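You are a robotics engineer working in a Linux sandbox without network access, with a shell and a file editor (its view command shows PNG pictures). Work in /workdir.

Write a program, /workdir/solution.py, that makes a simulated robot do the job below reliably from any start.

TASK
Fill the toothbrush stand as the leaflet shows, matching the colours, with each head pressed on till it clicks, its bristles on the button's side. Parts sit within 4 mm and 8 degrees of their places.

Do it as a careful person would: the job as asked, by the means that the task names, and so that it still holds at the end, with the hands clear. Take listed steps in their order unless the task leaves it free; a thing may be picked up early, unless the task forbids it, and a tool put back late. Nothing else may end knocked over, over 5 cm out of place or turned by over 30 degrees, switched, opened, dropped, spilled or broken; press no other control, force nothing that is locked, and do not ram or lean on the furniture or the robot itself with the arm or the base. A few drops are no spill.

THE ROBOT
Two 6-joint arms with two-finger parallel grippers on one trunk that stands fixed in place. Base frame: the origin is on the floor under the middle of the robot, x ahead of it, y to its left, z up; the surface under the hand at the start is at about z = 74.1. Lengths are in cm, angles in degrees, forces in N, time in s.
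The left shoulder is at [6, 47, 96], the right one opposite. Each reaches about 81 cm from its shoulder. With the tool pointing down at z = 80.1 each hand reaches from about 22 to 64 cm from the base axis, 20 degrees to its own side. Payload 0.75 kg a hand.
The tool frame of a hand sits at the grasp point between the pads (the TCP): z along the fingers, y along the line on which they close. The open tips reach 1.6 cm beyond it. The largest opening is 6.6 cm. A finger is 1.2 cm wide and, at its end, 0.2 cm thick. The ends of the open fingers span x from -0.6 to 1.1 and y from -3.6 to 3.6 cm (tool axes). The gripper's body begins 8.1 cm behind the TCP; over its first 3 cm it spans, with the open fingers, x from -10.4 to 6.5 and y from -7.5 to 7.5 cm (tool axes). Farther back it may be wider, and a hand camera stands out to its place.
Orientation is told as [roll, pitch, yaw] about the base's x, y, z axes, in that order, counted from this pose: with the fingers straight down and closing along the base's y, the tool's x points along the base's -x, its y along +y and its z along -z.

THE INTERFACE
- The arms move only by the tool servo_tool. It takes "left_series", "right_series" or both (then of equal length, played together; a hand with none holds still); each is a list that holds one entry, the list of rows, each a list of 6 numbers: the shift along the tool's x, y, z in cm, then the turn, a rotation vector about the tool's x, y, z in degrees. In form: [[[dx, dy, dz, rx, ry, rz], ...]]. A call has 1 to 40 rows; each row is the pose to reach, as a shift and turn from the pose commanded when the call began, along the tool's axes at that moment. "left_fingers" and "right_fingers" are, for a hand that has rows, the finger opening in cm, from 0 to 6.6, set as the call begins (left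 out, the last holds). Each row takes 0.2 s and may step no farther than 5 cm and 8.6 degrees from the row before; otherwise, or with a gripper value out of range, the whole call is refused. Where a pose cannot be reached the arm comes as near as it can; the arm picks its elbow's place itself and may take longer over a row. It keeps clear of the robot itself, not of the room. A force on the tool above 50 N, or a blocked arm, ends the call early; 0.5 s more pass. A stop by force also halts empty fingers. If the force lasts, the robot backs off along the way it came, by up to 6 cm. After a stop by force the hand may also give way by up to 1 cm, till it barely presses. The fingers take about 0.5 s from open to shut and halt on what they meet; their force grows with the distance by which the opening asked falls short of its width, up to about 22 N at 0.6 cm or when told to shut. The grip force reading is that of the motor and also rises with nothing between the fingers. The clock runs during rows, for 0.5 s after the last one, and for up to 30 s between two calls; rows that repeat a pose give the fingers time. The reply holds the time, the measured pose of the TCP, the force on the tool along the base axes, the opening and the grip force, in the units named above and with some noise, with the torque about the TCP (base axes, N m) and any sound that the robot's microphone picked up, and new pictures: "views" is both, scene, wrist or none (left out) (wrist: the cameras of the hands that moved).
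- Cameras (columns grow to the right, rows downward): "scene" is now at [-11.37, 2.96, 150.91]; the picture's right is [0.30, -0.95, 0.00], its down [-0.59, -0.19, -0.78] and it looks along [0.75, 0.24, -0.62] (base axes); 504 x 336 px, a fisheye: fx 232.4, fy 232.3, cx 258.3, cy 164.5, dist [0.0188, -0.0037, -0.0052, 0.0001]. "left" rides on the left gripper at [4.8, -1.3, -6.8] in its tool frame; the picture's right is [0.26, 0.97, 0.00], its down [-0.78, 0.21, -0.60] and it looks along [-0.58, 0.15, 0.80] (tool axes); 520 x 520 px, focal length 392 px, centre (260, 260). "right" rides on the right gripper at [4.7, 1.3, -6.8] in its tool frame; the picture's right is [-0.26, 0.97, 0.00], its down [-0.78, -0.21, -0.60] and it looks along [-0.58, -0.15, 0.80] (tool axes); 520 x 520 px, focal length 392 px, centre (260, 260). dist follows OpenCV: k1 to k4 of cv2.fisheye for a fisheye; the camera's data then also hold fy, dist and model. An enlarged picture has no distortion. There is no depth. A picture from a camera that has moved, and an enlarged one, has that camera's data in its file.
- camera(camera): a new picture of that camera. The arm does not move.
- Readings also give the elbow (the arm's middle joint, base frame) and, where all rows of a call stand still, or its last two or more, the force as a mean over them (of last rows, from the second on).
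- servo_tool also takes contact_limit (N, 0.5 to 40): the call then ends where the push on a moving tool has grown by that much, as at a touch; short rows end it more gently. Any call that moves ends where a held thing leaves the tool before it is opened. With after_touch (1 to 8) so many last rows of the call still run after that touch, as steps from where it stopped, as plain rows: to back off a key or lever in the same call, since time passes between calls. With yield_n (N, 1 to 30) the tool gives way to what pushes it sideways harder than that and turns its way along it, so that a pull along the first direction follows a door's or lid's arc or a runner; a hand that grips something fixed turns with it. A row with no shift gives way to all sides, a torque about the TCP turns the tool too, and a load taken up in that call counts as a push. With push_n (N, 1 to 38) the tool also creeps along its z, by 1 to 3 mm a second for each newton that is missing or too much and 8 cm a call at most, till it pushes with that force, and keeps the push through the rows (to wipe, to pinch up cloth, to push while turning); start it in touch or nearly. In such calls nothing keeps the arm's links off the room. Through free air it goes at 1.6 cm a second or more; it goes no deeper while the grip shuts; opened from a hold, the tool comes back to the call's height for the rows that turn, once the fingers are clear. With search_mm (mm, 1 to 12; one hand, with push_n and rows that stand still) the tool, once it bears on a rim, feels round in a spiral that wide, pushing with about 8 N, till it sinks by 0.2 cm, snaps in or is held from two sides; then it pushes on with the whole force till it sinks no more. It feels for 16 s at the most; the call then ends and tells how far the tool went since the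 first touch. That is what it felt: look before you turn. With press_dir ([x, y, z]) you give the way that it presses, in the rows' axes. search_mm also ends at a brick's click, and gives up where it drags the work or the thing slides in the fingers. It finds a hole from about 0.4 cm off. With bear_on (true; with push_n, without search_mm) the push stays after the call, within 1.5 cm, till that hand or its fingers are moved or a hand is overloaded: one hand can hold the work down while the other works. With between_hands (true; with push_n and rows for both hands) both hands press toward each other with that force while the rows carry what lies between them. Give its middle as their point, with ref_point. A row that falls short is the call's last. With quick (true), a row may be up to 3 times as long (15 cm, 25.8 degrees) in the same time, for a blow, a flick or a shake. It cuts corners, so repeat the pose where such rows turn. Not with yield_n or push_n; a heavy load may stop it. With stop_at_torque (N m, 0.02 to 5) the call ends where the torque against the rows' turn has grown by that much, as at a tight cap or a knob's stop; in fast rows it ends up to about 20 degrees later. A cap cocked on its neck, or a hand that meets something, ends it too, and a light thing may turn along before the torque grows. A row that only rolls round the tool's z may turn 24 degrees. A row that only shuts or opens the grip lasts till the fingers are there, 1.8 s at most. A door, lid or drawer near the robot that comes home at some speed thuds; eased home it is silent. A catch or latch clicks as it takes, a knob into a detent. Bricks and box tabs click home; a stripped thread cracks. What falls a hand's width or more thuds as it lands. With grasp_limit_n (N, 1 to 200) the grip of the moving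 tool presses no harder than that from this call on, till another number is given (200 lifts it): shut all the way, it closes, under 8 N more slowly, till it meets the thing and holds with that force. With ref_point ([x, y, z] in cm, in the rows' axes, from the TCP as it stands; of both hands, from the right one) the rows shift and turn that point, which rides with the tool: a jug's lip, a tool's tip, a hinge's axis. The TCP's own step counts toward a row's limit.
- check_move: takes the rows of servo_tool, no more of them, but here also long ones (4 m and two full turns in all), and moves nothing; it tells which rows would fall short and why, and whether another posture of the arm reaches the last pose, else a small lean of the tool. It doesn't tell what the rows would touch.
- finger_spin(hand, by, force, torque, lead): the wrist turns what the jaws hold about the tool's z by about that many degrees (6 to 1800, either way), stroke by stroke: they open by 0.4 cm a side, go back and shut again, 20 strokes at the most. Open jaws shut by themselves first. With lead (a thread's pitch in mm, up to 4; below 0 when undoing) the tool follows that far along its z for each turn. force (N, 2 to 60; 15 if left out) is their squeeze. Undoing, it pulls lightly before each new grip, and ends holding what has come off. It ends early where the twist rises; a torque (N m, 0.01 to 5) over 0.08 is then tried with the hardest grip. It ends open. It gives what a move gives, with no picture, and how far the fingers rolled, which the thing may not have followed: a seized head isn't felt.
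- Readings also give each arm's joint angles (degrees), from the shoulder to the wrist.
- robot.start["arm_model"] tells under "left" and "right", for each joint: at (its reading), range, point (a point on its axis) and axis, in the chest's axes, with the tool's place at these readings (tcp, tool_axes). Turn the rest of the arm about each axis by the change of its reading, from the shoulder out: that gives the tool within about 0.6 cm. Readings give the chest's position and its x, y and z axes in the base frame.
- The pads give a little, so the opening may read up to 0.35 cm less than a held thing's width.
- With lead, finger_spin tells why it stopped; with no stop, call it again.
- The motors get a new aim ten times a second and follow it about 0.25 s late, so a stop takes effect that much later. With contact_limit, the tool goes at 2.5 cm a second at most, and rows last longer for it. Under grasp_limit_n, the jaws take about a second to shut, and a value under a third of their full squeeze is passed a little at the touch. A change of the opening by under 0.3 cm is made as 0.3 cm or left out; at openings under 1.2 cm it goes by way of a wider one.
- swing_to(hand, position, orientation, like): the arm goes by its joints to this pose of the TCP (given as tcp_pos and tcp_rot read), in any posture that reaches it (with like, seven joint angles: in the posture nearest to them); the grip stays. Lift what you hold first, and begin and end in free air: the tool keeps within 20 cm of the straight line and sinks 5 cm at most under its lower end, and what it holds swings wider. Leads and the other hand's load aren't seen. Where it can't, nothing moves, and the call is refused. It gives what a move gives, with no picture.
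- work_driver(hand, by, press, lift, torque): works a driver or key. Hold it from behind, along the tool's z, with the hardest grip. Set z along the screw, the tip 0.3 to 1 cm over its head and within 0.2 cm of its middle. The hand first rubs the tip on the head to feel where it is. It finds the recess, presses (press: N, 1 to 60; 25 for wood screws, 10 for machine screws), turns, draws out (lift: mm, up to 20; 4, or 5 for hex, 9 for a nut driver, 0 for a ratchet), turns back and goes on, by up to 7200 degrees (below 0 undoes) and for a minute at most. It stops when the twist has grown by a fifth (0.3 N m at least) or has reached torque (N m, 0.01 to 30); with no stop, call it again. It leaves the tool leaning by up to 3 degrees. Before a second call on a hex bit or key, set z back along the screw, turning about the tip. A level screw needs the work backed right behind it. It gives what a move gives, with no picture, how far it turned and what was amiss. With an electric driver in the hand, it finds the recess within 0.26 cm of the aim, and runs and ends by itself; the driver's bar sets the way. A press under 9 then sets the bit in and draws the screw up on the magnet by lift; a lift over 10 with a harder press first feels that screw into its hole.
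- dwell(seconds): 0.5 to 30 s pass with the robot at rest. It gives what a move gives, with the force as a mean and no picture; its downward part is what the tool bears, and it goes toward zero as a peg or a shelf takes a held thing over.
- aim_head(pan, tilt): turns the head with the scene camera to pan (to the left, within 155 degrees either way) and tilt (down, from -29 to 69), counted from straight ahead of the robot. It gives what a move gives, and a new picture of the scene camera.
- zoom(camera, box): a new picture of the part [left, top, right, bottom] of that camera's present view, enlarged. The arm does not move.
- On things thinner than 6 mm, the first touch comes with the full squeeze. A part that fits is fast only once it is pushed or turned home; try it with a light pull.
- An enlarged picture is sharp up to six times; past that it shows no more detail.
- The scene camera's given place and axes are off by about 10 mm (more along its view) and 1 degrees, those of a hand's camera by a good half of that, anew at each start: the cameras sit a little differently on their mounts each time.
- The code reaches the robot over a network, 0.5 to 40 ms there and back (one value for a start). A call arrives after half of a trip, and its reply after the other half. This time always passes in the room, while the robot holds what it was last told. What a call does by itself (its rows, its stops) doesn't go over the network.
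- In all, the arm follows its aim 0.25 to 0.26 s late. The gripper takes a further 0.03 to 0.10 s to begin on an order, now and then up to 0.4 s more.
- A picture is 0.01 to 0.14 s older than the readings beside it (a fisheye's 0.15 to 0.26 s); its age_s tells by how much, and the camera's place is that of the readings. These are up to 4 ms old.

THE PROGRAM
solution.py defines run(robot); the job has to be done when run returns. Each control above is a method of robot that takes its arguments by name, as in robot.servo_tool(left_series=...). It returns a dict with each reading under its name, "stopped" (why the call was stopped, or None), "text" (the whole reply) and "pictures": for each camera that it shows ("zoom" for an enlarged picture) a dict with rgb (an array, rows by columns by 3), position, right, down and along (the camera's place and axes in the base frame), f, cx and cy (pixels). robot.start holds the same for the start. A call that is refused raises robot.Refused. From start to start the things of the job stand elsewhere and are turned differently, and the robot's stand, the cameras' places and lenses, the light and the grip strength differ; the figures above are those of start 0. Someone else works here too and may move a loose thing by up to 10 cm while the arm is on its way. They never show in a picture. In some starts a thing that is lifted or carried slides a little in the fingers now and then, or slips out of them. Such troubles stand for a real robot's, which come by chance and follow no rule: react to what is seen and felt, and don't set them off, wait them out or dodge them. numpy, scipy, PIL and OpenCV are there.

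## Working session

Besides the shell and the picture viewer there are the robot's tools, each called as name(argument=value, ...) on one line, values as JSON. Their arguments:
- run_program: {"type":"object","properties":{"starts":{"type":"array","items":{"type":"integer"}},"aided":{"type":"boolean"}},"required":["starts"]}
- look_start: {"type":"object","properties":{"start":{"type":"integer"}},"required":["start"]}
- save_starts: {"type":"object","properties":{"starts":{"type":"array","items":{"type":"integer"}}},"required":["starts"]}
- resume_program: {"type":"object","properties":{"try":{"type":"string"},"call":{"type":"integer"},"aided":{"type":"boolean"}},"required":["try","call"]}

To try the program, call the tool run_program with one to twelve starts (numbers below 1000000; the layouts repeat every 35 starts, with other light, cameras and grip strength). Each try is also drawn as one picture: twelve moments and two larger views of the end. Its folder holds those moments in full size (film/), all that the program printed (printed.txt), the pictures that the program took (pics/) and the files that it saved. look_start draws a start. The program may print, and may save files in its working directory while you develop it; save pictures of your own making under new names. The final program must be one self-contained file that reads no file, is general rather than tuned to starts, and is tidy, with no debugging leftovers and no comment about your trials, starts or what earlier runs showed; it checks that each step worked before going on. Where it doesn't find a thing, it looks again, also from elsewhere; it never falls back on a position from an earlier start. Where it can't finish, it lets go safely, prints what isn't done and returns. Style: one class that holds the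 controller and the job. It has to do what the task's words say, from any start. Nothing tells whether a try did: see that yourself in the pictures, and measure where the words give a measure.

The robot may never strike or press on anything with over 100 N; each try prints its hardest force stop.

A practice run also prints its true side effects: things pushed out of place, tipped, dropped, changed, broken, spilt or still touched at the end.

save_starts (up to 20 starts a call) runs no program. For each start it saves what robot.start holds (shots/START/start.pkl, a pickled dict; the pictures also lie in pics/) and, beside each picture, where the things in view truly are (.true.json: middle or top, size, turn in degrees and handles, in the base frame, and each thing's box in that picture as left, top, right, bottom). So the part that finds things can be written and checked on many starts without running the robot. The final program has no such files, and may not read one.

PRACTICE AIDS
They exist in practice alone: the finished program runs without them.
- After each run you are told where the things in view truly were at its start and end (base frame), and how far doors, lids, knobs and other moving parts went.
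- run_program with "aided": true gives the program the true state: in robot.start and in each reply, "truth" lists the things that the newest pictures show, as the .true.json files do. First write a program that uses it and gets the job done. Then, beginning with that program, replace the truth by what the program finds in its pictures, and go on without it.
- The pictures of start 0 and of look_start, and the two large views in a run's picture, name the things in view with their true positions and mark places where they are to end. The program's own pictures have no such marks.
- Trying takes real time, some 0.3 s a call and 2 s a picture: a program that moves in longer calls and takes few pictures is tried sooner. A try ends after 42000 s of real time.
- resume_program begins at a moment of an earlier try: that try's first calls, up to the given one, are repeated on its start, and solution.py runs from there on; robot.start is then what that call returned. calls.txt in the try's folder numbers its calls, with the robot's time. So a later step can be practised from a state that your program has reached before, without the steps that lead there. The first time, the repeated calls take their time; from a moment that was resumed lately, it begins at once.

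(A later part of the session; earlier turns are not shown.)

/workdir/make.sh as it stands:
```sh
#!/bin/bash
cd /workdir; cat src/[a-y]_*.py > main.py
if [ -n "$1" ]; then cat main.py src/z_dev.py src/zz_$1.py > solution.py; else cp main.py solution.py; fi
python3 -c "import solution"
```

```bash
cd /workdir; sed -n 1468,1749p main.py; sed -n 1781,1871p main.py
```

```text
    # ------------------------------------------------------------------------ taking and setting down

    def close_ups(self, part, below=1.0):
        """Enlarged pictures of a part and of what is below it, from every camera that has it in view."""
        sides = (part.shape.radius + 1.5) * np.array([-1, 1])
        points = apply(part.pose, grid(sides, sides, (-below, part.shape.height + 1)))
        boxes = [(arm, self.zoom_box(arm, points)) for arm in (None, *self.arms)]
        return [self.photo(arm, box) for arm, box in boxes if box is not None]

    def measure(self, part, views, state='loose', pivot=None, rivals=()):
        """Fits a part's pose near where it is taken to be, or near a rival pose that fits clearly better.

        Tells whether the views show it there.
        """
        near, wide = PLAY[state]

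        def sought_from(pose):
            return self.fit(part, self.fit(part, pose, views, wide, pivot).pose, views, near, pivot)

        best = self.fit(part, part.pose, views, near, pivot)
        if len(rivals) and best.edges < 0.55:
            rival = max(map(sought_from, rivals), key=lambda fit: fit.quality)
            best = rival if rival.quality > best.quality + 0.04 else best
        for _ in range(3):
            fit = sought_from(best.pose)
            if fit.quality < best.quality + 0.03:
                break
            best = fit
        if best.found:
            part.pose = best.pose
        return best.found

    def confirm(self, part):
        """Takes a close look at a loose part."""
        views = self.close_ups(part)
        if not self.measure(part, views):
            part.pose = None
            raise RuntimeError(f'the {part.name} is not where it was')
        if self.tell_ends(part, views) or self.tell_front(part, views):
            raise RuntimeError(f'the {part.name} is turned another way')
        sunk = -gap(self.ground, apply(part.pose, part.shape.corners), 1).min()
        part.pose = shift(np.clip(sunk - 0.05, 0, 0.3) * UP) @ part.pose

    def holds(self, arm):
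        """Whether the fingers still have the part, be it by a thinner end."""
        return self.width(arm) > 0.4 * self.size * GRIPS[arm.load.kind][1][0]

    def squashed(self, arm, height):
        """The shape of a soft part that the fingers, at that height on it, have squeezed down to their opening."""
        part, across = arm.load, inv(arm.hold)[:, Y]
        girth = part.shape.faces.at[np.abs(part.shape.faces.at[:, Z] - np.clip(height, 0, part.shape.height)) < 0.5]
        give = max(1 - self.width(arm) / np.ptp(girth @ across[:3]), 0)
        return make_shape(part.kind, part.tint, self.size, np.eye(4) - give * np.outer(across, across))

    def inspect(self, arm, place=None):
        """Measures how the part lies in the fingers, and where the handle stands that it is to go on."""
        part, shape = arm.load, arm.load.shape
        if not self.holds(arm):
            raise RuntimeError(f'the {part.name} is not in the fingers')
        onto = self.seated(place.hole, 'handle') if place and part.kind in SEATS else []
        hold, pivot = between_pads(arm.hold)
        part.pose = self.tool(arm) @ hold
        views = self.close_ups(part, place.depth + 15 if onto else 1 + min(shape.height / 3, 3))
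        along, about = SLIDES[SLIDES[:, 0] < shape.height - pivot[Z, 3] + 0.7].T
        slid = part.pose @ pivot @ turn(Y, about) @ inv(pivot) @ shift(0, 0, -along)
        part.shape = self.squashed(arm, pivot[Z, 3]) if part.kind == 'tube' else shape
        found = self.measure(part, views, 'held', pivot, slid)
        part.shape = shape
        if not found:
            raise RuntimeError(f'the {part.name} is not to be made out in the fingers')
        arm.hold = inv(self.tool(arm)) @ part.pose
        for handle in onto:
            before = inv(handle.pose)
            if not self.measure(handle, views, 'seated', np.eye(4)):
                raise RuntimeError(f'the {handle.name} is not to be made out in the stand')
            for rider in self.seated(place.hole):
                if rider is not handle:
                    rider.pose = handle.pose @ before @ rider.pose
            place.pose = self.seat(part.kind, place.hole).pose @ turn(Z, place.heading)

    def pick(self, arm, part, grip):
        """Closes in on a part by sight, grips it and lifts it."""
        back = self.way_out(part, grip)
        self.travel(arm, self.joints_for(arm, part.pose @ grip @ shift(0, 0, -back)), self.opening_for(part))
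        for short in (1.0, 0.0):
            self.confirm(part)
            if not np.isfinite(self.effort(arm, part, self.place_of(part), grip, least_room=-0.7)):
                raise RuntimeError(f'the {part.name} needs another grip')
            arm.way_back = part.pose @ grip @ shift(0, 0, -back)
            self.creep(arm, part.pose @ grip @ shift(0, 0, -short))
        self.shut_fingers(arm, SQUEEZE.get(part.kind, 200))
        arm.load, arm.hold = part, inv(self.tool(arm)) @ part.pose
        least, most = self.size * np.array(GRIPS[part.kind][1])
        if not least < self.width(arm) < most:
            self.release(arm)
            part.pose = None
            raise RuntimeError(f'the fingers missed the {part.name}')
        self.lift(arm)
        self.inspect(arm)

    def lift(self, arm):
        """Draws the gripped part up.  A pull bends the arm inward, so what jams is drawn anew, more outward."""
        part, start = arm.load, self.tool(arm)
        outward = unit((start[:3, 3] - arm.base[:3, 3]) * (1, 1, 0))
        for lean in (0.15, 0.4, 0.65, 0):
            self.glide(arm, shift(2 * UP + lean * outward) @ start, pace=0.5)
            if self.tool(arm)[Z, 3] - start[Z, 3] > 1:
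                break
            self.glide(arm, start)
        else:
            self.release(arm)
            raise RuntimeError(f'the {part.name} does not come loose')
        arm.way_back = None
        self.glide(arm, shift((part.place.depth + LIFT) * UP + 0.1 * outward) @ start, pace=0.6)
        part.place = LOOSE

    def roll(self, move):
        """Straddles the top of a lying part with the fingertips and rolls it aside between them."""
        arm, part = move.arm, move.part
        self.travel(arm, self.joints_for(arm, shift(LIFT * UP) @ part.pose @ move.grip), move.opening)
        for short in (1.0, 0.0):
            self.confirm(part)
            self.creep(arm, shift(short * UP) @ part.pose @ move.grip)
        self.glide(arm, shift(move.roll) @ self.aim(arm), pace=0.1)
        part.pose = shift(move.roll) @ part.pose
        self.glide(arm, shift(LIFT * UP) @ self.aim(arm), pace=0.4)
        self.confirm(part)

    def foot(self, arm):
        """Where the held part's foot is."""
        return (self.tool(arm) @ arm.hold)[:3, 3]

    def above(self, place, part, height):
        """A part's pose on its way down to a place.  A cover gives the bristles room as it passes them."""
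        aside = 0.3 * ramp(height, 0.5 * place.depth, 0.85 * place.depth) if part.kind == 'cover' and place.depth else 0
        return shift(height * UP) @ place.pose @ shift(apply(turn(Z, -place.heading), (-aside, 0, 0)))

    def hover(self, arm, place):
        """Brings the held part just over its place.  The joints stick, so each try comes from above anew."""
        goal = self.above(place, arm.load, place.depth + HOVER)
        aim = shift(0.25 * UP) @ goal @ inv(arm.hold)
        sideways = 0.4 * unit(np.cross(UP, goal[:3, 3] - arm.base[:3, 3]))
        for attempt in range(7 if place.depth else 2):
            self.glide(arm, shift((LIFT - HOVER) * UP + sideways) @ aim, aim, pace=0.6)
            miss = goal[:3, 3] - self.foot(arm)
            arrived = norm(miss[:2]) < (0.05 + 0.01 * attempt if place.depth else 0.5) and abs(miss[Z]) < 0.3
            held_up = self.tool(arm)[Z, 3] > aim[Z, 3] + 0.8
            if arrived or held_up:
                return
            aim = shift(miss * (1 if attempt < 2 else 0.7)) @ aim

    def line_up(self, arm, place):
        """Corrects the held part's pose till the pictures show it right over its place."""
        part = arm.load
        for _ in range(3 if place.depth else 1):
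            self.inspect(arm, place)
            miss = inv(self.above(place, part, place.depth + HOVER)) @ part.pose
            if norm(miss[:2, 3]) < 0.11 and abs(miss[Z, 3]) < 0.5 and self.askew(part, miss) < 2:
                return
            if not np.isfinite(self.effort(arm, part, place, inv(arm.hold), least_room=-0.7)):
                raise RuntimeError(f'the {part.name} has slid in the fingers')
            arm.way_back = self.above(place, part, place.depth + LIFT) @ inv(arm.hold)
            self.hover(arm, place)

    def lower(self, arm, place):
        """Lets the held part down step by step, keeping it over its place.  Tells whether it got there."""
        level = place.pose[Z, 3] + self.aim(arm)[Z, 3] - self.foot(arm)[Z]
        for height in np.linspace(place.depth + HOVER, -0.15, int(place.depth / 1.1) + 3)[1:]:
            miss = (self.above(place, arm.load, height)[:3, 3] - self.foot(arm)).clip(-0.3, 0.3)
            self.glide(arm, shift(*0.7 * miss[:2], level + height - self.aim(arm)[Z, 3]) @ self.aim(arm), pace=0.4)
            if self.foot(arm)[Z] - place.pose[Z, 3] > height + 0.9:
                return False
        return True

    def press(self, arm, place, free):
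        """Presses a head straight down till it clicks, sticks or has missed the shaft, and eases off.

        free is the aim at which the hand, bearing on nothing, would hold the head in its seat.
        """
        straight = place.pose @ inv(arm.hold)
        with suppress(RuntimeError):
            for _ in range(30):
                tool = self.tool(arm)
                height = tool[Z, 3] - straight[Z, 3]
                strain = free[Z, 3] + height - self.aim(arm)[Z, 3]
                on_the_tip = height > place.depth - 0.25 and strain > 1.2
                if self.clicked or on_the_tip or height < -0.6 or self.readings[f'{arm.name}_force'][Z] > 40:
                    break
                bent = self.joints_for(arm, shift(height * UP) @ straight) - self.joints_for(arm, tool)
                deeper = shift((-0.4 if strain > 0.5 else -0.7) * UP)
                self.glide(arm, deeper @ self.true(arm, arm.target + 0.6 * bent), pace=0.5)
        self.glide(arm, shift((self.tool(arm)[Z, 3] - straight[Z, 3] - 0.6) * UP) @ free, pace=0.5)

    def press_on(self, arm, place):
        """Presses the held head onto its shaft, again if it doesn't click.  Tells whether it is on the shaft."""
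        self.clicked, free = False, shift(place.pose[:3, 3] - self.foot(arm)) @ self.aim(arm)
        for _ in range(3):
            self.press(arm, place, free)
            if self.clicked:
                return True
            with suppress(RuntimeError):
                self.inspect(arm, place)
            off = self.foot(arm) - place.pose[:3, 3]
            if norm(off[:2]) > 0.4 or off[Z] > place.depth - 0.4:
                return False
        self.faults.append(f"the head on the {self.seated(place.hole, 'handle')[0].name} was not heard to click")
        return True

    def release(self, arm):
        """Opens the fingers and draws them back from the part."""
        part = arm.load
        part.pose, arm.load = self.tool(arm) @ arm.hold, None
        arm.way_back = shift(0.3 * UP) @ self.tool(arm) @ shift(0, 0, -self.way_out(part, inv(arm.hold)))
        self.open_fingers(arm, self.opening_for(part))
        self.draw_back(arm)

    def draw_back(self, arm):
        way_back, arm.way_back = arm.way_back, None
        if way_back is not None:
            self.glide(arm, way_back, pace=0.7)

    def put(self, arm, place, by_sight=True):
        """Brings the held part to a place and lets it go.  Without sight, that is where it first touches."""
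        part = arm.load
        part.place, fast = place, part.kind == 'head' and place.hole is not None
        self.travel(arm, self.joints_for(arm, self.above(place, part, place.depth + LIFT) @ inv(arm.hold)))
        for _ in range(4):
            (self.line_up if by_sight else self.hover)(arm, place)
            if (self.press_on if fast else self.lower)(arm, place) or not by_sight:
                break
            self.draw_back(arm)
        else:
            raise RuntimeError(f'the {part.name} does not go into its place')
        if fast:
            part.hole, part.done = place.hole, True
        self.release(arm)
        self.check_place(part)

    def check_place(self, part):
        """Looks whether a part that was let go sits as it should."""
        part.pose, hole = part.place.pose, part.place.hole
        views = self.close_ups(part)
        found = self.measure(part, views)
        if self.tell_front(part, views):
            found = self.measure(part, views)
        if part.done:
            if not (found and self.sits_right(part)):
                self.faults.append(f"the head on the {self.seated(hole, 'handle')[0].name} may sit askew")
        elif not found:
            part.pose = None
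            raise RuntimeError(f'the {part.name} is not to be made out where it was let go')
        elif hole is not None:
            self.note_seat(part)
            if not part.done:
                raise RuntimeError(f'the {part.name} does not sit right')

    # ------------------------------------------------------------------------ the job

    def get_ready(self):
        """Calibrates, and finds the furniture and the parts."""
        views = self.calibrate(self.find_stand())
        self.find_furniture(views[0], views[1:])
        self.list_parts(views)
        views += [self.photo(arm) for arm in self.arms]
        self.search(views + self.survey(views, self.table_spots(), 3))
        heads = [part.pose for part in self.parts if part.kind == 'head' and part.pose is not None]
        self.pegs, self.unknown = [s for pose in heads for s in placed(PEG, pose)], []

    def table_spots(self):
        return grid(np.arange(20, 76, 4), np.arange(-48, 49, 4), [self.stand[Z, 3] + 1])

    def search(self, views):
        """Looks for the parts whose place isn't known, in these views and then from elsewhere."""
        self.detect_missing(views)
        for _ in range(2):
            if any(part.pose is None for part in self.parts):
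                views = views + self.survey(views, self.table_spots(), 2)
                self.detect_missing(views)

    def overview(self):
        return [self.panorama()] + [self.photo(arm) for arm in self.arms]

    def next_move(self, kinds):
        """The easiest move toward filling one of a step's seats, or None."""
        best = Record(cost=np.inf)
        for part, seat in self.candidates(kinds):
            if best.cost > 1.5:
                best = min(best, self.plan(part, seat), key=lambda move: move.cost)
        return best if np.isfinite(best.cost) else None

    def set_aside(self, part, seat):
        """A move that takes away the loose part which most hinders a part on the way to its seat."""
        points = np.array([self.middle(part), seat.pose[:3, 3]])

        def distance(other):
            return norm(points - self.middle(other), axis=1).min()

        near = [p for p in self.parts if p is not part and p.pose is not None and not p.done and distance(p) < 20]
        if np.isfinite(self.cost_if(part, seat, [(p, None) for p in near])):
            for other in sorted(near, key=lambda p: min(self.cost_if(part, seat, [(p, None)]), 20) + distance(p) / 10):
                move = self.plan(other, away_from=np.vstack([points, self.middle(other)]))
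                if np.isfinite(move.cost):
                    return move
        return Record(cost=np.inf)

    def make_way(self, kinds):
        """A move that makes room for a step which can't go on, or None."""
        for part, seat in self.candidates(kinds):
            for means in [self.set_aside] if self.stands(part) else [self.plan_roll, self.set_aside]:
                move = means(part, seat)
                if np.isfinite(move.cost):
                    part.failures += 1
                    return move
        return None

    def carry(self, move):
        """Makes one move; whatever comes of it, the hand ends empty and parked."""
        arm, part = move.arm, move.part
        try:
            if move.roll is None:
                self.pick(arm, part, move.grip)
                self.put(arm, self.destination(arm, move.places))
            else:
                self.roll(move)
            self.park(arm)
        except RuntimeError as trouble:
            print(f'Trying again: {trouble}.')
            part.failures += 1
            self.recover(arm)
        self.review()

    def recover(self, arm):
        """Draws the hand back after a mishap, stands on the mat what it still holds, and parks it."""
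        for attempt in range(5):
            try:
                self.call('dwell', seconds=0.5)
                if arm.load and not self.holds(arm):
                    part, arm.load = arm.load, None
                    part.pose = None
                    self.open_fingers(arm, self.opening_for(part))
                self.draw_back(arm)
                self.rise(arm)
                if arm.load:
                    self.put(arm, self.destination(arm, self.free_spots(arm.load)), by_sight=attempt == 0)
                return self.park(arm)
            except RuntimeError as trouble:
                print(f'Trying again: {trouble}.')
        raise RuntimeError(f'the {arm.name} hand does not get clear')

    def fill(self):
        """Goes through the leaflet's steps in their order."""
        for kinds in STEPS:
            looks = moves = 0
            while self.open_seats(kinds):
                move = self.next_move(kinds) or (self.make_way(kinds) if looks else None)
                if move and moves < 24:
                    moves += 1
                    self.carry(move)
                elif not move and looks < 3:
                    looks += 1
                    self.search_anew(kinds)
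                else:
                    raise RuntimeError('no way is left to go on')

    def search_anew(self, kinds):
        """Forgets the places of the loose parts of these kinds and looks for them from all sides."""
        views = [self.panorama()]
        views += self.survey(views, self.table_spots(), 4)
        for part in self.parts:
            if part.kind in kinds and not part.done:
                part.pose, part.searches = None, part.searches + 1
        self.search(views)
```

```bash
cd /workdir; ls runs/037_start630/pics | grep png | sort -n | tail -12 | tr '\n' ' '; python3 -c "
import cv2,numpy as np,glob,os
f=sorted(glob.glob('runs/037_start630/pics/*.png'),key=lambda s:int(os.path.basename(s).split('_')[0]))[-6:]
ims=[cv2.resize(cv2.imread(p),(420,420)) for p in f]
cv2.imwrite('/tmp/a.png',np.vstack([np.hstack(ims[:3]),np.hstack(ims[3:])]))
"; sed -n 196,220p main.py; sed -n 235,368p main.py; cat src/z_dev.py; cat src/zz_full.py
```

```text
671_zoom.png 672_left.png 673_right.png 676_zoom.png 677_zoom.png 678_zoom.png 680_zoom.png 681_zoom.png 682_zoom.png 688_zoom.png 689_zoom.png 690_zoom.png     return np.vstack([balls, rail, cameras, grid([-0.6], [0], (-12.5, -16, -20), [4.2])])


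def between_pads(hold):
    """A part's pose against the tool once the pads have centred it, and the pivot on it where they touch."""
    axis = unit(hold[:3, 2] * (1, 0, 1))
    height = (0.5 * FINGERTIP * UP - hold[:3, 3]) @ hold[:3, 2]
    touch = shift(apply(hold, height * UP) * (1, 0, 1))
    squared = twist(np.r_[0, 0, 0, np.degrees(np.cross(hold[:3, 2], axis))]) @ shift(-hold[:3, 3]) @ hold
    hold = touch @ squared @ shift(-height * UP)
    return hold, inv(hold) @ touch @ turn(Y, np.degrees(np.arctan2(axis[X], axis[Z])))


FINGER_BALLS = 48
FINGERS = [[solid(grid((-.6, .6), (.1 * y, .25 * y), [FINGERTIP]), grid((-2.6, 2.9), (y, 2.5 * y), (-5, -7.5)))]
           for y in (-1, 1)]
HAND_BODY = [solid(grid((-3.3, 2.6), (-7.5, 7.5), (-10.3, -7.8))), solid(grid((-11.6, -3), (-2.3, 2.3), (-14, -9.5))),
             solid(grid((-4.2, 2.5), (-3.5, 3.5), (-22, -10)))]
HAND_CAMERA = [solid(grid((2.5, 6.5), (-2.8, 2.8), (-9.6, -7.2)))]
LIMB = [solid(grid((-3, 3), (-3.5, 3.5), (-2, 32)))]
LIMB_BALLS = grid([0], [0], np.arange(0, 30, 4.0), [4.0])
TRUNK = [solid(grid((-25, 18), (-65, 65), (0, 83))), solid(grid((-25, -4), (-15, 15), (0, 125)))]
TRUNK += [solid(*(SHOULDER * (1, sign, 1) + 12 * circle(12) + z * UP for z in (-15, -2))) for sign in (-1, 1)]


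# Each kind of part at unit size, as turned bodies.  A body lists, from its foot up, a height, a
# radius (or half-widths along x and y) and the colour up to the next entry.
SIDEWAYS = turn(Y, -90)
BODIES = {
    'tube': [(np.eye(4), [(0, 0, 'red'), (0, 1.5, 'red'), (0.15, 1.59, 'red'), (2.4, 1.59, 'red'), (2.4, 1.49, 'white'),
                          (4.5, (1.46, 1.58), 'white'), (8.5, (1.06, 1.86), 'white'), (10.5, (0.68, 2.04), 'white'),
                          (11.8, (0.26, 2.16), 'white'), (12.8, (0.08, 2.21), 'white'), (12.8, 0, None)])],
    'floss': [(np.eye(4), [(0, 0, 'teal'), (0, 1.79, 'teal'), (0.05, 1.83, 'teal'), (3.5, 1.83, 'white'),
                           (4.53, 1.83, 'white'), (4.77, 1.52, 'white'), (4.77, 0, None)])],
    'timer': [(np.eye(4), [(0, 0, 'purple'), (0, 1.34, 'purple'), (0.08, 1.42, 'purple'), (1.1, 1.42, 'purple'),
                           (1.1, 1.28, 'glass'), (6.9, 1.28, 'purple'), (6.9, 1.42, 'purple'), (7.92, 1.42, 'purple'),
                           (8.0, 1.34, 'purple'), (8.0, 0, None)])],
    'mug': [(np.eye(4), [(0, 0, 'orange'), (0, 2.33, 'orange'), (0.15, 2.39, 'orange'), (2.2, 2.39, 'orange'),
                         (7.5, 2.76, 'orange'), (7.5, 2.55, 'orange'), (0.4, 2.2, 'orange'), (0.4, 0, None)])],
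    'handle': [(np.eye(4), [(0, 0, 'tint'), (0, 1.26, 'tint'), (0.2, 1.445, 'tint'), (10.6, 1.445, 'tint'),
                            (10.6, 1.18, 'white'), (11.6, 1.18, 'white'), (12.0, 0.95, 'white'), (12.0, 0.52, 'white'),
                            (12.8, 0.52, 'white'), (12.96, 0.4, 'white'), (12.96, 0.21, 'metal'), (14.6, 0.21, 'metal'),
                            (14.8, 0.12, 'metal'), (14.8, 0, None)]),
               (shift(0, 0, 8.78) @ SIDEWAYS, [(1.45, 0, 'button'), (1.45, 0.53, 'button'), (1.48, 0.53, 'button'),
                                               (1.48, 0, None)])],
    'ring': [(np.eye(4), [(0.45, 0.56, 'tint'), (0, 0.56, 'tint'), (0, 0.89, 'tint'), (0.89, 0.89, 'tint'),
                          (0.89, 0.56, 'tint'), (0.45, 0.56, None)])],
    'head': [(np.eye(4), [(0, 0, 'white'), (0, 0.75, 'white'), (0.87, 0.75, 'white'), (4.9, 0.37, 'white'),
                          (5.8, 0.39, 'white'), (5.8, 0, None)]),
             (shift(0, 0, 6.22) @ SIDEWAYS, [(-0.325, 0, 'white'), (-0.325, 0.59, 'white'), (0.18, 0.59, 'white'),
                                             (0.18, 0.555, 'bristle'), (0.94, 0.555, 'bristle'), (0.94, 0, None)])],
    'cover': [(np.eye(4), [(0.8, 1.27, 'cuff'), (0, 1.27, 'cuff'), (0, 1.48, 'cuff'), (0.79, 1.48, 'clear'),
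                           (0.84, 1.45, 'clear'), (9.4, 1.45, 'clear'), (9.6, 1.3, 'clear'), (9.6, 0, None)])],
}
SPLIT_HEIGHTS = {'handle': (10.6, 12.0, 12.96), 'tube': (2.4,)}

# The colour by which a kind is looked for, places (x, z) inside that colour, and the radius of its patch.
TELLTALES = {'handle': ('tint', [(0, 1.5), (0, 5), (0, 9)], 1.4), 'mug': ('orange', [(0, 2), (0, 5.5)], 2.4),
             'timer': ('purple', [(0, 0.6), (0, 7.4)], 1.2), 'floss': ('teal', [(0, 1.3)], 1.6),
             'tube': ('red', [(0, 0.8)], 1.4), 'head': ('bristle', [(-0.6, 6.24)], 0.5),
             'cover': ('haze', [(0, 1.2), (0, 3.6), (0, 6), (0, 8.4)], 1.4), 'ring': ('tint', [(0, 0.45)], 0.9)}


def turned_body(pose, sections, size):
    """The mesh of a turned body: its rings of corners, its edges and points of its surface."""
    rings = np.array([size * apply(pose, circle(32) * np.r_[np.broadcast_to(r, 2) + 1e-3, 0] + z * UP)
                      for z, r, _ in sections])
    onward, colours = np.roll(rings, -1, 1), [colour for _, _, colour in sections]
    middles = (rings + onward) / 2
    normals = unit(np.cross(onward[:-1] - rings[1:], onward[1:] - rings[:-1]))
    slopes, edges, faces = unit(np.diff(middles, axis=0)), [], []
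    for i, band in enumerate(np.diff(rings, axis=0)):
        count = int(norm(band[0]) / 0.3) + 1
        for share in (np.arange(count) + 0.5) / count:
            edges.append((rings[i] + share * band, band / count, onward[i] - rings[i], np.roll(normals[i], 1, 0),
                          normals[i], [colours[i]] * 32, [colours[i]] * 32))
            area = norm(band, axis=1) / count * norm((onward - rings)[i:i + 2].mean(0), axis=1)
            faces.append((middles[i] + share * (middles[i + 1] - middles[i]), normals[i], area, [colours[i]] * 32))
        if i:
            edges.append((middles[i], onward[i] - rings[i], slopes[i - 1] + slopes[i], normals[i - 1], normals[i],
                          [colours[i - 1]] * 32, [colours[i]] * 32))
    return rings, edges, faces


def make_shape(kind, tint, size, squash=np.eye(4)):
    """What the program knows of a part: its edges and surface to see it, solids and balls to keep it clear."""
    edges, faces, solids, corners = [], [], [], []
    for pose, sections in BODIES[kind]:
        sections = [(z, r, tint if colour == 'tint' else colour) for z, r, colour in sections]
        rings, more_edges, more_faces = turned_body(squash @ pose, sections, size)
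        heights = [z for z, _, _ in sections]
        cuts = [heights.index(z) + 1 for z in SPLIT_HEIGHTS.get(kind, ()) if z in heights]
        solids += [solid(*piece[:, ::2]) for piece in np.split(rings, cuts)]
        edges, faces, corners = edges + more_edges, faces + more_faces, corners + list(rings[:, ::2])
    edges = joined(edges, 'at', 'along', 'across', 'normal', 'next_normal', 'colour', 'next_colour')
    edges.convex = ((edges.next_normal - edges.normal) * edges.across).sum(1) > 0
    crease = edges.convex & (angle_between(edges.normal, edges.next_normal) > 60)
    edges.seam = (crease & np.isin(edges.colour, ('white', 'bristle'))) | (edges.colour != edges.next_colour)
    faces, corners = joined(faces, 'at', 'normal', 'area', 'colour'), np.vstack(corners)
    height, radii = corners[:, Z].max(), norm(faces.at[:, :2], axis=1)
    balls = [(*apply(turn(Z, angle), [radii[np.abs(faces.at[:, Z] - max(z, 0)) < 1].max() - 0.3, 0, z]), 0.3)
             for z in np.r_[-1.5, np.linspace(0.3, height - 0.3, int(height / 2) + 2)] for angle in range(0, 360, 45)]
    return Record(kind=kind, height=height, radius=radii.max(), edges=edges, faces=faces, corners=corners,
                  solids=solids, balls=np.array(balls))


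def lowered(shape, poses):
    """The poses, shifted up or down till the part touches the level z = 0."""
    return shift(0, 0, -apply(poses, shape.corners)[..., Z].min(-1)) @ poses


def ways_to_rest(shape):
    """The poses in which a part stands or lies on the level z = 0, in all headings."""
    headings = turn(Z, np.arange(0, 360, 15))
    standing = {'head': headings[::2], 'tube': headings[:12:2]}.get(shape.kind, headings[:1])
    lean = {'tube': 97, 'mug': 87, 'head': 92}.get(shape.kind, 90)
    lying = [headings @ turn(Y, lean) @ turn(Z, roll) for roll in ((-60, 60) if shape.kind == 'head' else (0,))]
    poses = np.concatenate([standing, lying[0][:12:2]] if shape.kind == 'ring' else [standing, *lying])
    return lowered(shape, poses)


# The turn after which a kind that isn't round looks the same again.
KEYED = {'tube': 180, 'handle': 360, 'head': 360}
# How each kind is gripped: the opening to come with, the least and greatest width between the pads and, best
# first, the styles of grip: the fingertips' height on the part and the place (x, z) on the pads that meets its axis.
GRIPS = {'tube': (5.0, (1.5, 3.8), [(2.8, 0.1, 0.5), (2.5, 0.4, 0.9)]),
         'floss': (5.0, (3.2, 3.9), [(2.5, 0.4, 0.8), (2.9, 0.4, 0.9)]),
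         'timer': (4.2, (2.2, 3.1), [(3.4, 0.1, 0.4), (4.2, 0.4, 0.9), (5.9, 0.2, 0.7)]),
         'mug': (7.2, (4.4, 5.7), [(4.2, 0.1, 0.3), (5.5, 0.2, 0.7)]),
         'handle': (4.2, (2.4, 3.1), [(5.2, 0.1, 0.4), (8.0, 0.1, 0.4), (5.2, 0.4, 0.9)]),
         'ring': (2.9, (1.3, 2.0), [(0.13, 0.5, 1.5)]),
         'head': (2.8, (0.7, 1.7), [(1.1, 0.1, 0.6), (2.1, 0.2, 0.8), (2.0, 0.5, 1.4)]),
         'cover': (4.3, (2.3, 3.1), [(4.0, 0.1, 0.4), (4.3, 0.4, 0.9), (7.4, 0.3, 0.8), (1.1, 0.3, 0.9)])}
# Up to what height a kind may be taken between the very tips where nothing else reaches it.
TIP_GRIPS = {'tube': 5.0, 'floss': 3.3, 'timer': 6.6, 'mug': 6.1, 'handle': 9.0, 'head': 3.3, 'cover': 8.2}
# The squeeze, in N, for kinds that give in a full grip.
SQUEEZE = {'tube': 10, 'ring': 12}
HEADINGS = np.arange(0, 360, 15.0)
# How far over a place a part moves straight up or down, and how far over it it is lined up.
LIFT, HOVER = 3.0, 0.5
# What a plan is charged for setting a part down on the way.
REGRIP = 3.0
# The place of a part that is in no seat.
LOOSE = Record(depth=0.0, hole=None)
# The peg on which a new head stands, and the room round the stand that is shunned till it has been looked over.
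PEG = [solid(grid((-0.3, 0.3), (-0.3, 0.3), (0, 1)))]
UNEXPLORED = [solid(grid((-80, 80), (-90, 90), (-20, 16))), solid(grid((9, 80), (-45, 45), (-20, 30)))]
# How far a part is likely to be, and how far it may be, from where it is taken to be: along and about three axes.
PLAY = {'loose': ((0.2, 0.2, 0.2, 2.5, 2.5, 5), (0.6, 0.6, 0.6, 10, 10, 10)),
        'held': ((0.2, 0.004, 0.2, 0.5, 2.5, 3), (0.6, 0.012, 0.6, 2, 10, 10)),
        'seated': ((0.07, 0.07, 0.04, 0.3, 0.3, 2), (0.6, 0.6, 0.3, 3, 3, 10))}
# Ways in which a part may have slid in the fingers: how far along its axis, and by what angle about the pads.
SLIDES = np.vstack([grid((1, 2, 3, 4), [0]), grid((0, 1.5, 3), (-20, 20)), grid([0], (-60, -40, 40, 60))])
STEPS = (('floss', 'timer', 'mug', 'tube'), ('handle',), ('ring',), ('head',), ('cover',))
# For what goes onto a handle: the height of its seat there, and of the top that it has to pass.
SEATS = {'ring': (11.95, 14.8), 'head': (12.98, 14.8), 'cover': (10.6, 19.8)}
# The stretch of table (least and greatest x and y) that is searched, and the width of its cells.
AREA, CELL = np.array([[15.0, -58.0], [83.0, 58.0]]), 0.4



import pickle, time, traceback, os
np.set_printoptions(precision=2, suppress=True, linewidth=200)
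class Dev(StandFiller):
    def __init__(s, robot):
        if robot.start['time_s']>0: robot.start['pictures']={k:dict(right=(1,0,0),down=(0,1,0),along=(0,0,1),position=(0,0,0)) for k in('left','right','scene')}
        super().__init__(robot); s.log = []; s.store = []; s.t0=time.time(); s.out=open('dev.txt','w'); s.tr=[]
        s.rec('start', {}, robot.start)
    def say(s,*a): print('#%d %.0fs'%(len(s.log)-1,s.readings['time_s']),*a,file=s.out,flush=True)
    def rec(s, name, kw, r):
        d = {k: v for k, v in r.items() if k != 'pictures'}
        d['pictures'] = {k: {a: b for a, b in v.items() if a != 'rgb'} for k, v in r.get('pictures', {}).items()}
        s.log.append((name, kw, d, time.time()))
        if name not in ('zoom','camera'): s.tr=[]
        s.tr+=r.get('truth') or []
    def call(s, control, **kw):
        if time.time()-s.t0>6000 or len(s.log)>4500: raise KeyboardInterrupt('CAP')
        r = super().call(control, **kw); s.rec(control, kw, r)
        extra = [t for t in r['text'].split('\n') if not t.startswith(('time_s', 'left_', 'right_', 'chest', 'head ', 'stops so far', 'left joints', 'right joints'))]
        if extra and control not in ('zoom', 'camera','aim_head'): s.say(control, extra)
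        return r
    def photo(s, arm=None, box=None):
        v = super().photo(arm, box); v.n = len(s.log) - 1; return v
    def panorama(s):
        v = super().panorama(); v.file = 'pano%d.jpg' % v.n; cv2.imwrite(v.file, v.rgb[..., ::-1],[1,97,cv2.IMWRITE_JPEG_SAMPLING_FACTOR,cv2.IMWRITE_JPEG_SAMPLING_FACTOR_444]); return v
    def slim(s, v):
        if not hasattr(v,'slim'): v.slim=Record(**{k: (x.name if k == 'arm' and x else x) for k, x in vars(v).items() if k in ('f','centre','pose','told','joints','robot','arm','n','file','sight')})
        return v.slim
    def save(s): pickle.dump(s.log, open('log.pkl', 'wb')); pickle.dump(s.store, open('store.pkl', 'wb'))
    def state(s):
        d={k:v for k,v in vars(s).items() if k not in ('robot','log','store','t0','out','tr','cur','fits','arms','parts','readings')}
        d['arms']=[{k:(next(i for i,p in enumerate(s.parts) if p is v) if k=='load' and v else v) for k,v in vars(a).items()} for a in s.arms]
        d['parts']=[{k:v for k,v in vars(p).items() if k!='shape'} for p in s.parts]; d['readings']={k:v for k,v in s.readings.items() if k not in('pictures','truth')}
        return d
    def keep(s,what,views=(),**more): s.store.append(Record(what=what,n=len(s.log)-1,state=s.state(),views=[s.slim(v) for v in views],truth=list(s.tr),**more))
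    def index(s,part): return next(i for i,p in enumerate(s.parts) if p is part)
    def fmt(s,P): return '%s tilt %.1f yaw %.0f'%(P[:3,3],angle_between(P[:3,2],UP),np.degrees(np.arctan2(P[1,0],P[0,0])))
    def fit(s,*a):
        f=super().fit(*a); s.fits=getattr(s,'fits',[])[-9:]+[f]; return f
    def measure(s,part,views,*a):
        s.keep('measure',views,part=s.index(part),args=a); P=part.pose; s.fits=[]; ok=super().measure(part,views,*a)
        f=next((f for f in s.fits if f.pose is part.pose),None) or max(s.fits,key=lambda f:f.quality); s.store[-1].fit=f if ok else None
        s.say('  measure',part.name,len(views),'d' if ok else 'NONE',untwist(inv(P)@f.pose),'e%.2f c%.2f s%.1f'%(f.edges,f.colours,f.seen))
        return ok
    def tell_ends(s,part,views):
        r=super().tell_ends(part,views)
        if part.ends_sure and not s.stands(part): s.say('  ends',part.name,r,'%.2f'%part.ends_sure)
        return r
    def tell_front(s,part,views,*a):
        P=part.pose; r=super().tell_front(part,views,*a)
        if r and not a: s.say('  FRONT',part.name,untwist(inv(P)@part.pose))
        return r
    def detect_missing(s,views):
        s.keep('detect',views); m=[p for p in s.parts if p.pose is None]; super().detect_missing(views)
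        s.say('detect',len(views),'views:','; '.join('%s %s'%(p.name,'MISSING' if p.pose is None else s.fmt(p.pose)+' DONE'*p.done if len(m)<9 else '') for p in m if len(m)<9 or p.pose is None))
    def carry(s,m):
        s.keep('carry'); s.cur=m.part; s.say('CARRY' if m.roll is None else 'CARRY ROLL',m.part.name,m.arm.name,'cost %.1f'%m.cost,'grip h%.1f tilt %.0f'%(m.grip[2,3],angle_between(-m.grip[:3,2],UP)),'from',s.fmt(m.part.pose)); super().carry(m)
    def recover(s,arm): s.say('TROUBLE',traceback.format_exc().split('\n')[-2]); super().recover(arm)
    def glide(s,arm,*stops,**kw):
        r=super().glide(arm,*stops,**kw); who=traceback.extract_stack()[-2].name
        if who=='lift': s.say('    lift',s.tool(arm)[:3,3]-s.p0,r[arm.name+'_force'])
        if who in('hover','lower','press'):
            P=s.tool(arm)@arm.hold; s.say('   ',who,P[:3,3]-s.place.pose[:3,3],untwist(inv(s.place.pose)@P)[3:].round(1),r[arm.name+'_force'])
        return r
    def creep(s,arm,goal,*a,**k):
        r=super().creep(arm,goal,*a,**k); s.say('    creep',untwist(inv(goal)@s.tool(arm)),r[arm.name+'_force']); return r
    def shut_fingers(s,arm,f):
        super().shut_fingers(arm,f); s.p0=s.tool(arm)[:3,3]; s.say('  width %.2f'%(s.width(arm)/s.size),f,s.readings[arm.name+'_gripper_force'])
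    def put(s,arm,place,**k): s.place=place; s.keep('put'); s.say(' put',place.hole,s.fmt(place.pose)); super().put(arm,place,**k)
    def check_place(s,part):
        place=part.place
        try: super().check_place(part)
        finally:
            if place.hole is not None: s.say(' SITS',part.name,part.done,None if part.pose is None else untwist(inv(place.pose)@part.pose))

def restore(s,d):
    vars(s).update({k:v for k,v in d.items() if k not in('arms','parts','readings')}); s.readings=dict(d['readings']); shapes={}
    for p in d['parts']:
        if (p['kind'],p['tint']) not in shapes: shapes[p['kind'],p['tint']]=make_shape(p['kind'],p['tint'],s.size)
    s.parts=[Record(**{'searches':0,**p},shape=shapes[p['kind'],p['tint']]) for p in d['parts']]
    for a,b in zip(s.arms,d['arms']):
        vars(a).update(b); a.load=None if a.load is None else s.parts[a.load]
    return s

def run(robot):
    d = Job(robot)
    try: d.work()
    except BaseException: d.say(traceback.format_exc()); print(traceback.format_exc()[-300:])
    finally: d.keep('end'); d.say('cpu %.0f real %.0f'%(time.process_time(),time.time()-d.t0)); d.save()

class Job(Dev):
    def resume(s,d,what,n):
        r0=dict(s.readings); restore(s,[e for e in pickle.load(open('/workdir/runs/%s/store.pkl'%d,'rb')) if e.what==what and e.n==n][0].state); s.readings.update(r0)
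    def work(s):
        super().work(); s.say('END',s.faults)
```

View /tmp/a.png

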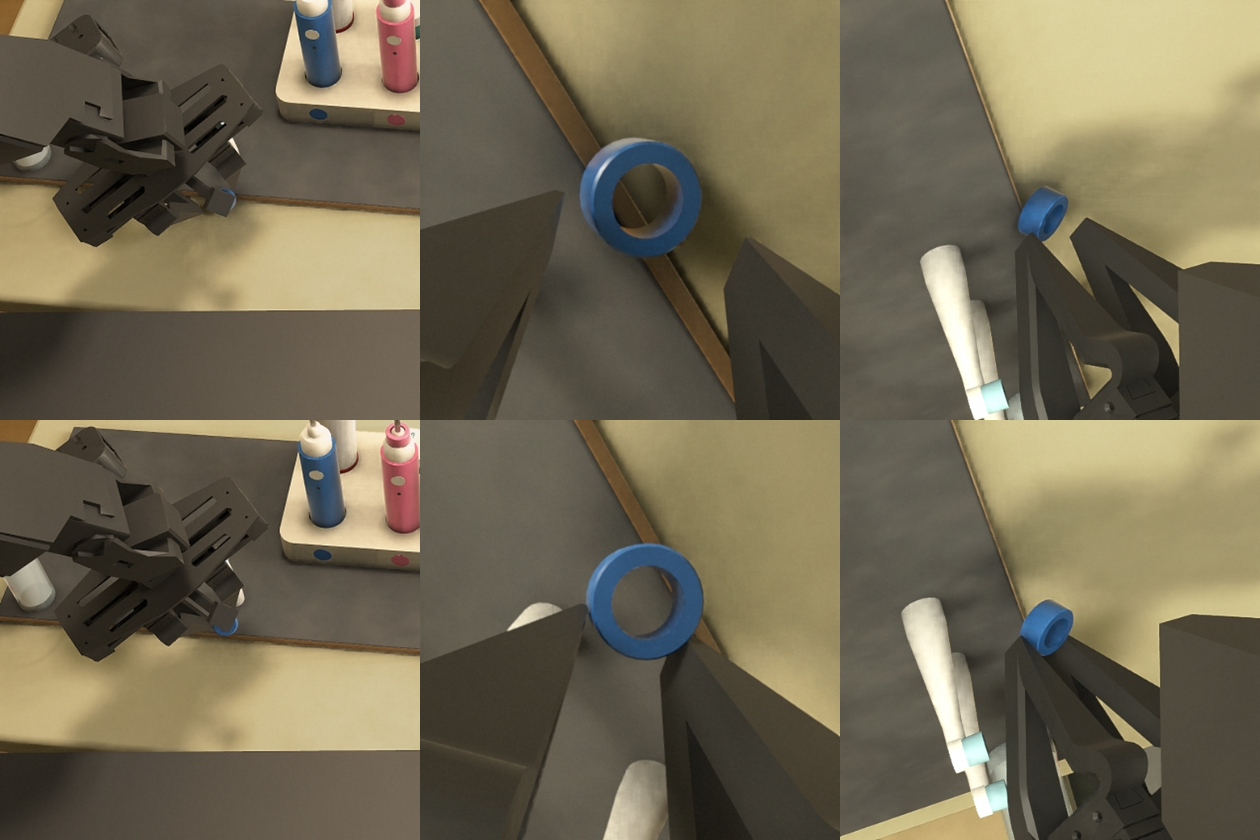

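```bash
cd /workdir; cp solution.py exp/solution_037.py; ./make.sh full; wc -l solution.py
```

```text
2001 solution.py
```

run_program(starts=[630])

```text
start 630: the program ran to its end; ended at 1075 s after 647 calls; force stops 0; side effects: none; picture: runs/038_start630/film.png
truly, at the start (base frame, cm): blue toothbrush handle middle [44.9, -21.7, 82.4], turned -96.0 degrees; brush head cover middle [35.4, 33.7, 79.8], turned 146.0 degrees; pink toothbrush handle middle [48.6, 16.0, 82.4], turned -96.0 degrees; pink marker ring middle [34.8, -16.2, 75.4], turned 46.0 degrees; brush head cover middle [55.3, -22.9, 78.9], turned -6.0 degrees; green toothbrush handle middle [45.4, -16.6, 82.4], turned -96.0 degrees; green marker ring middle [30.9, 7.7, 75.4], turned 138.0 degrees; brush head cover middle [59.1, 22.6, 78.9], turned -144.0 degrees; yellow toothbrush handle middle [49.2, 21.1, 82.4], turned -96.0 degrees; yellow marker ring middle [32.9, 11.9, 75.4], turned -63.0 degrees; brush head cover middle [24.4, -13.4, 78.9], turned -162.0 degrees; mint toothpaste tube middle [33.8, 39.2, 80.5], turned -11.0 degrees; dental floss dispenser middle [27.4, -33.7, 77.4], turned 51.0 degrees; sand timer middle [59.4, 36.9, 78.1], turned 92.0 degrees; tooth mug middle [40.2, -37.6, 78.3], turned -32.0 degrees; new brush head middle [34.9, 17.4, 78.4], turned -96.0 degrees
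truly, at the end (base frame, cm): blue toothbrush handle middle [41.7, 10.0, 82.9], turned -97.0 degrees; blue marker ring middle [31.0, 16.9, 75.0], turned -79.0 degrees; brush head cover middle [35.5, 33.7, 79.8], turned 146.0 degrees; pink toothbrush handle middle [41.0, 3.5, 82.9], turned -95.0 degrees; pink marker ring middle [41.1, 3.5, 88.0], turned -63.0 degrees; brush head cover middle [55.3, -22.9, 78.9], turned -6.0 degrees; green toothbrush handle middle [40.5, -2.9, 82.9], turned -98.0 degrees; green marker ring middle [40.5, -2.9, 88.0], turned 116.0 degrees; brush head cover middle [59.1, 22.6, 78.9], turned -144.0 degrees; yellow toothbrush handle middle [39.7, -9.3, 82.9], turned -96.0 degrees; yellow marker ring middle [39.7, -9.2, 88.0], turned -69.0 degrees; brush head cover middle [24.4, -13.4, 78.9], turned -162.0 degrees; mint toothpaste tube middle [47.7, 9.3, 81.9], turned 84.0 degrees; dental floss dispenser middle [47.0, 3.0, 77.9], turned -12.0 degrees; sand timer middle [46.4, -3.6, 79.5], turned 46.0 degrees; tooth mug middle [45.7, -9.8, 79.2], turned -85.0 degrees
Trying again: no place within reach for the blue ring.
Trying again: no place within reach for the blue ring.
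Trying again: no place within reach for the blue ring.
Trying again: no place within reach for the blue ring.
Trying again: no place within reach for the blue ring.
Trying again: no place within reach for the blue ring.
Not done: the left hand does not get clear; the ring for hole 1 is not in its place; the head for hole 2 is not in its place; the head for hole 3 is not in its place; the head for hole 1 is not in its place; the head for hole 4 is not in its place; the cover for hole 2 is not in its place; the cover for hole 3 is not in its place; the cover for hole 1 is not in its place; the cover for hole 4 is not in its place.
```

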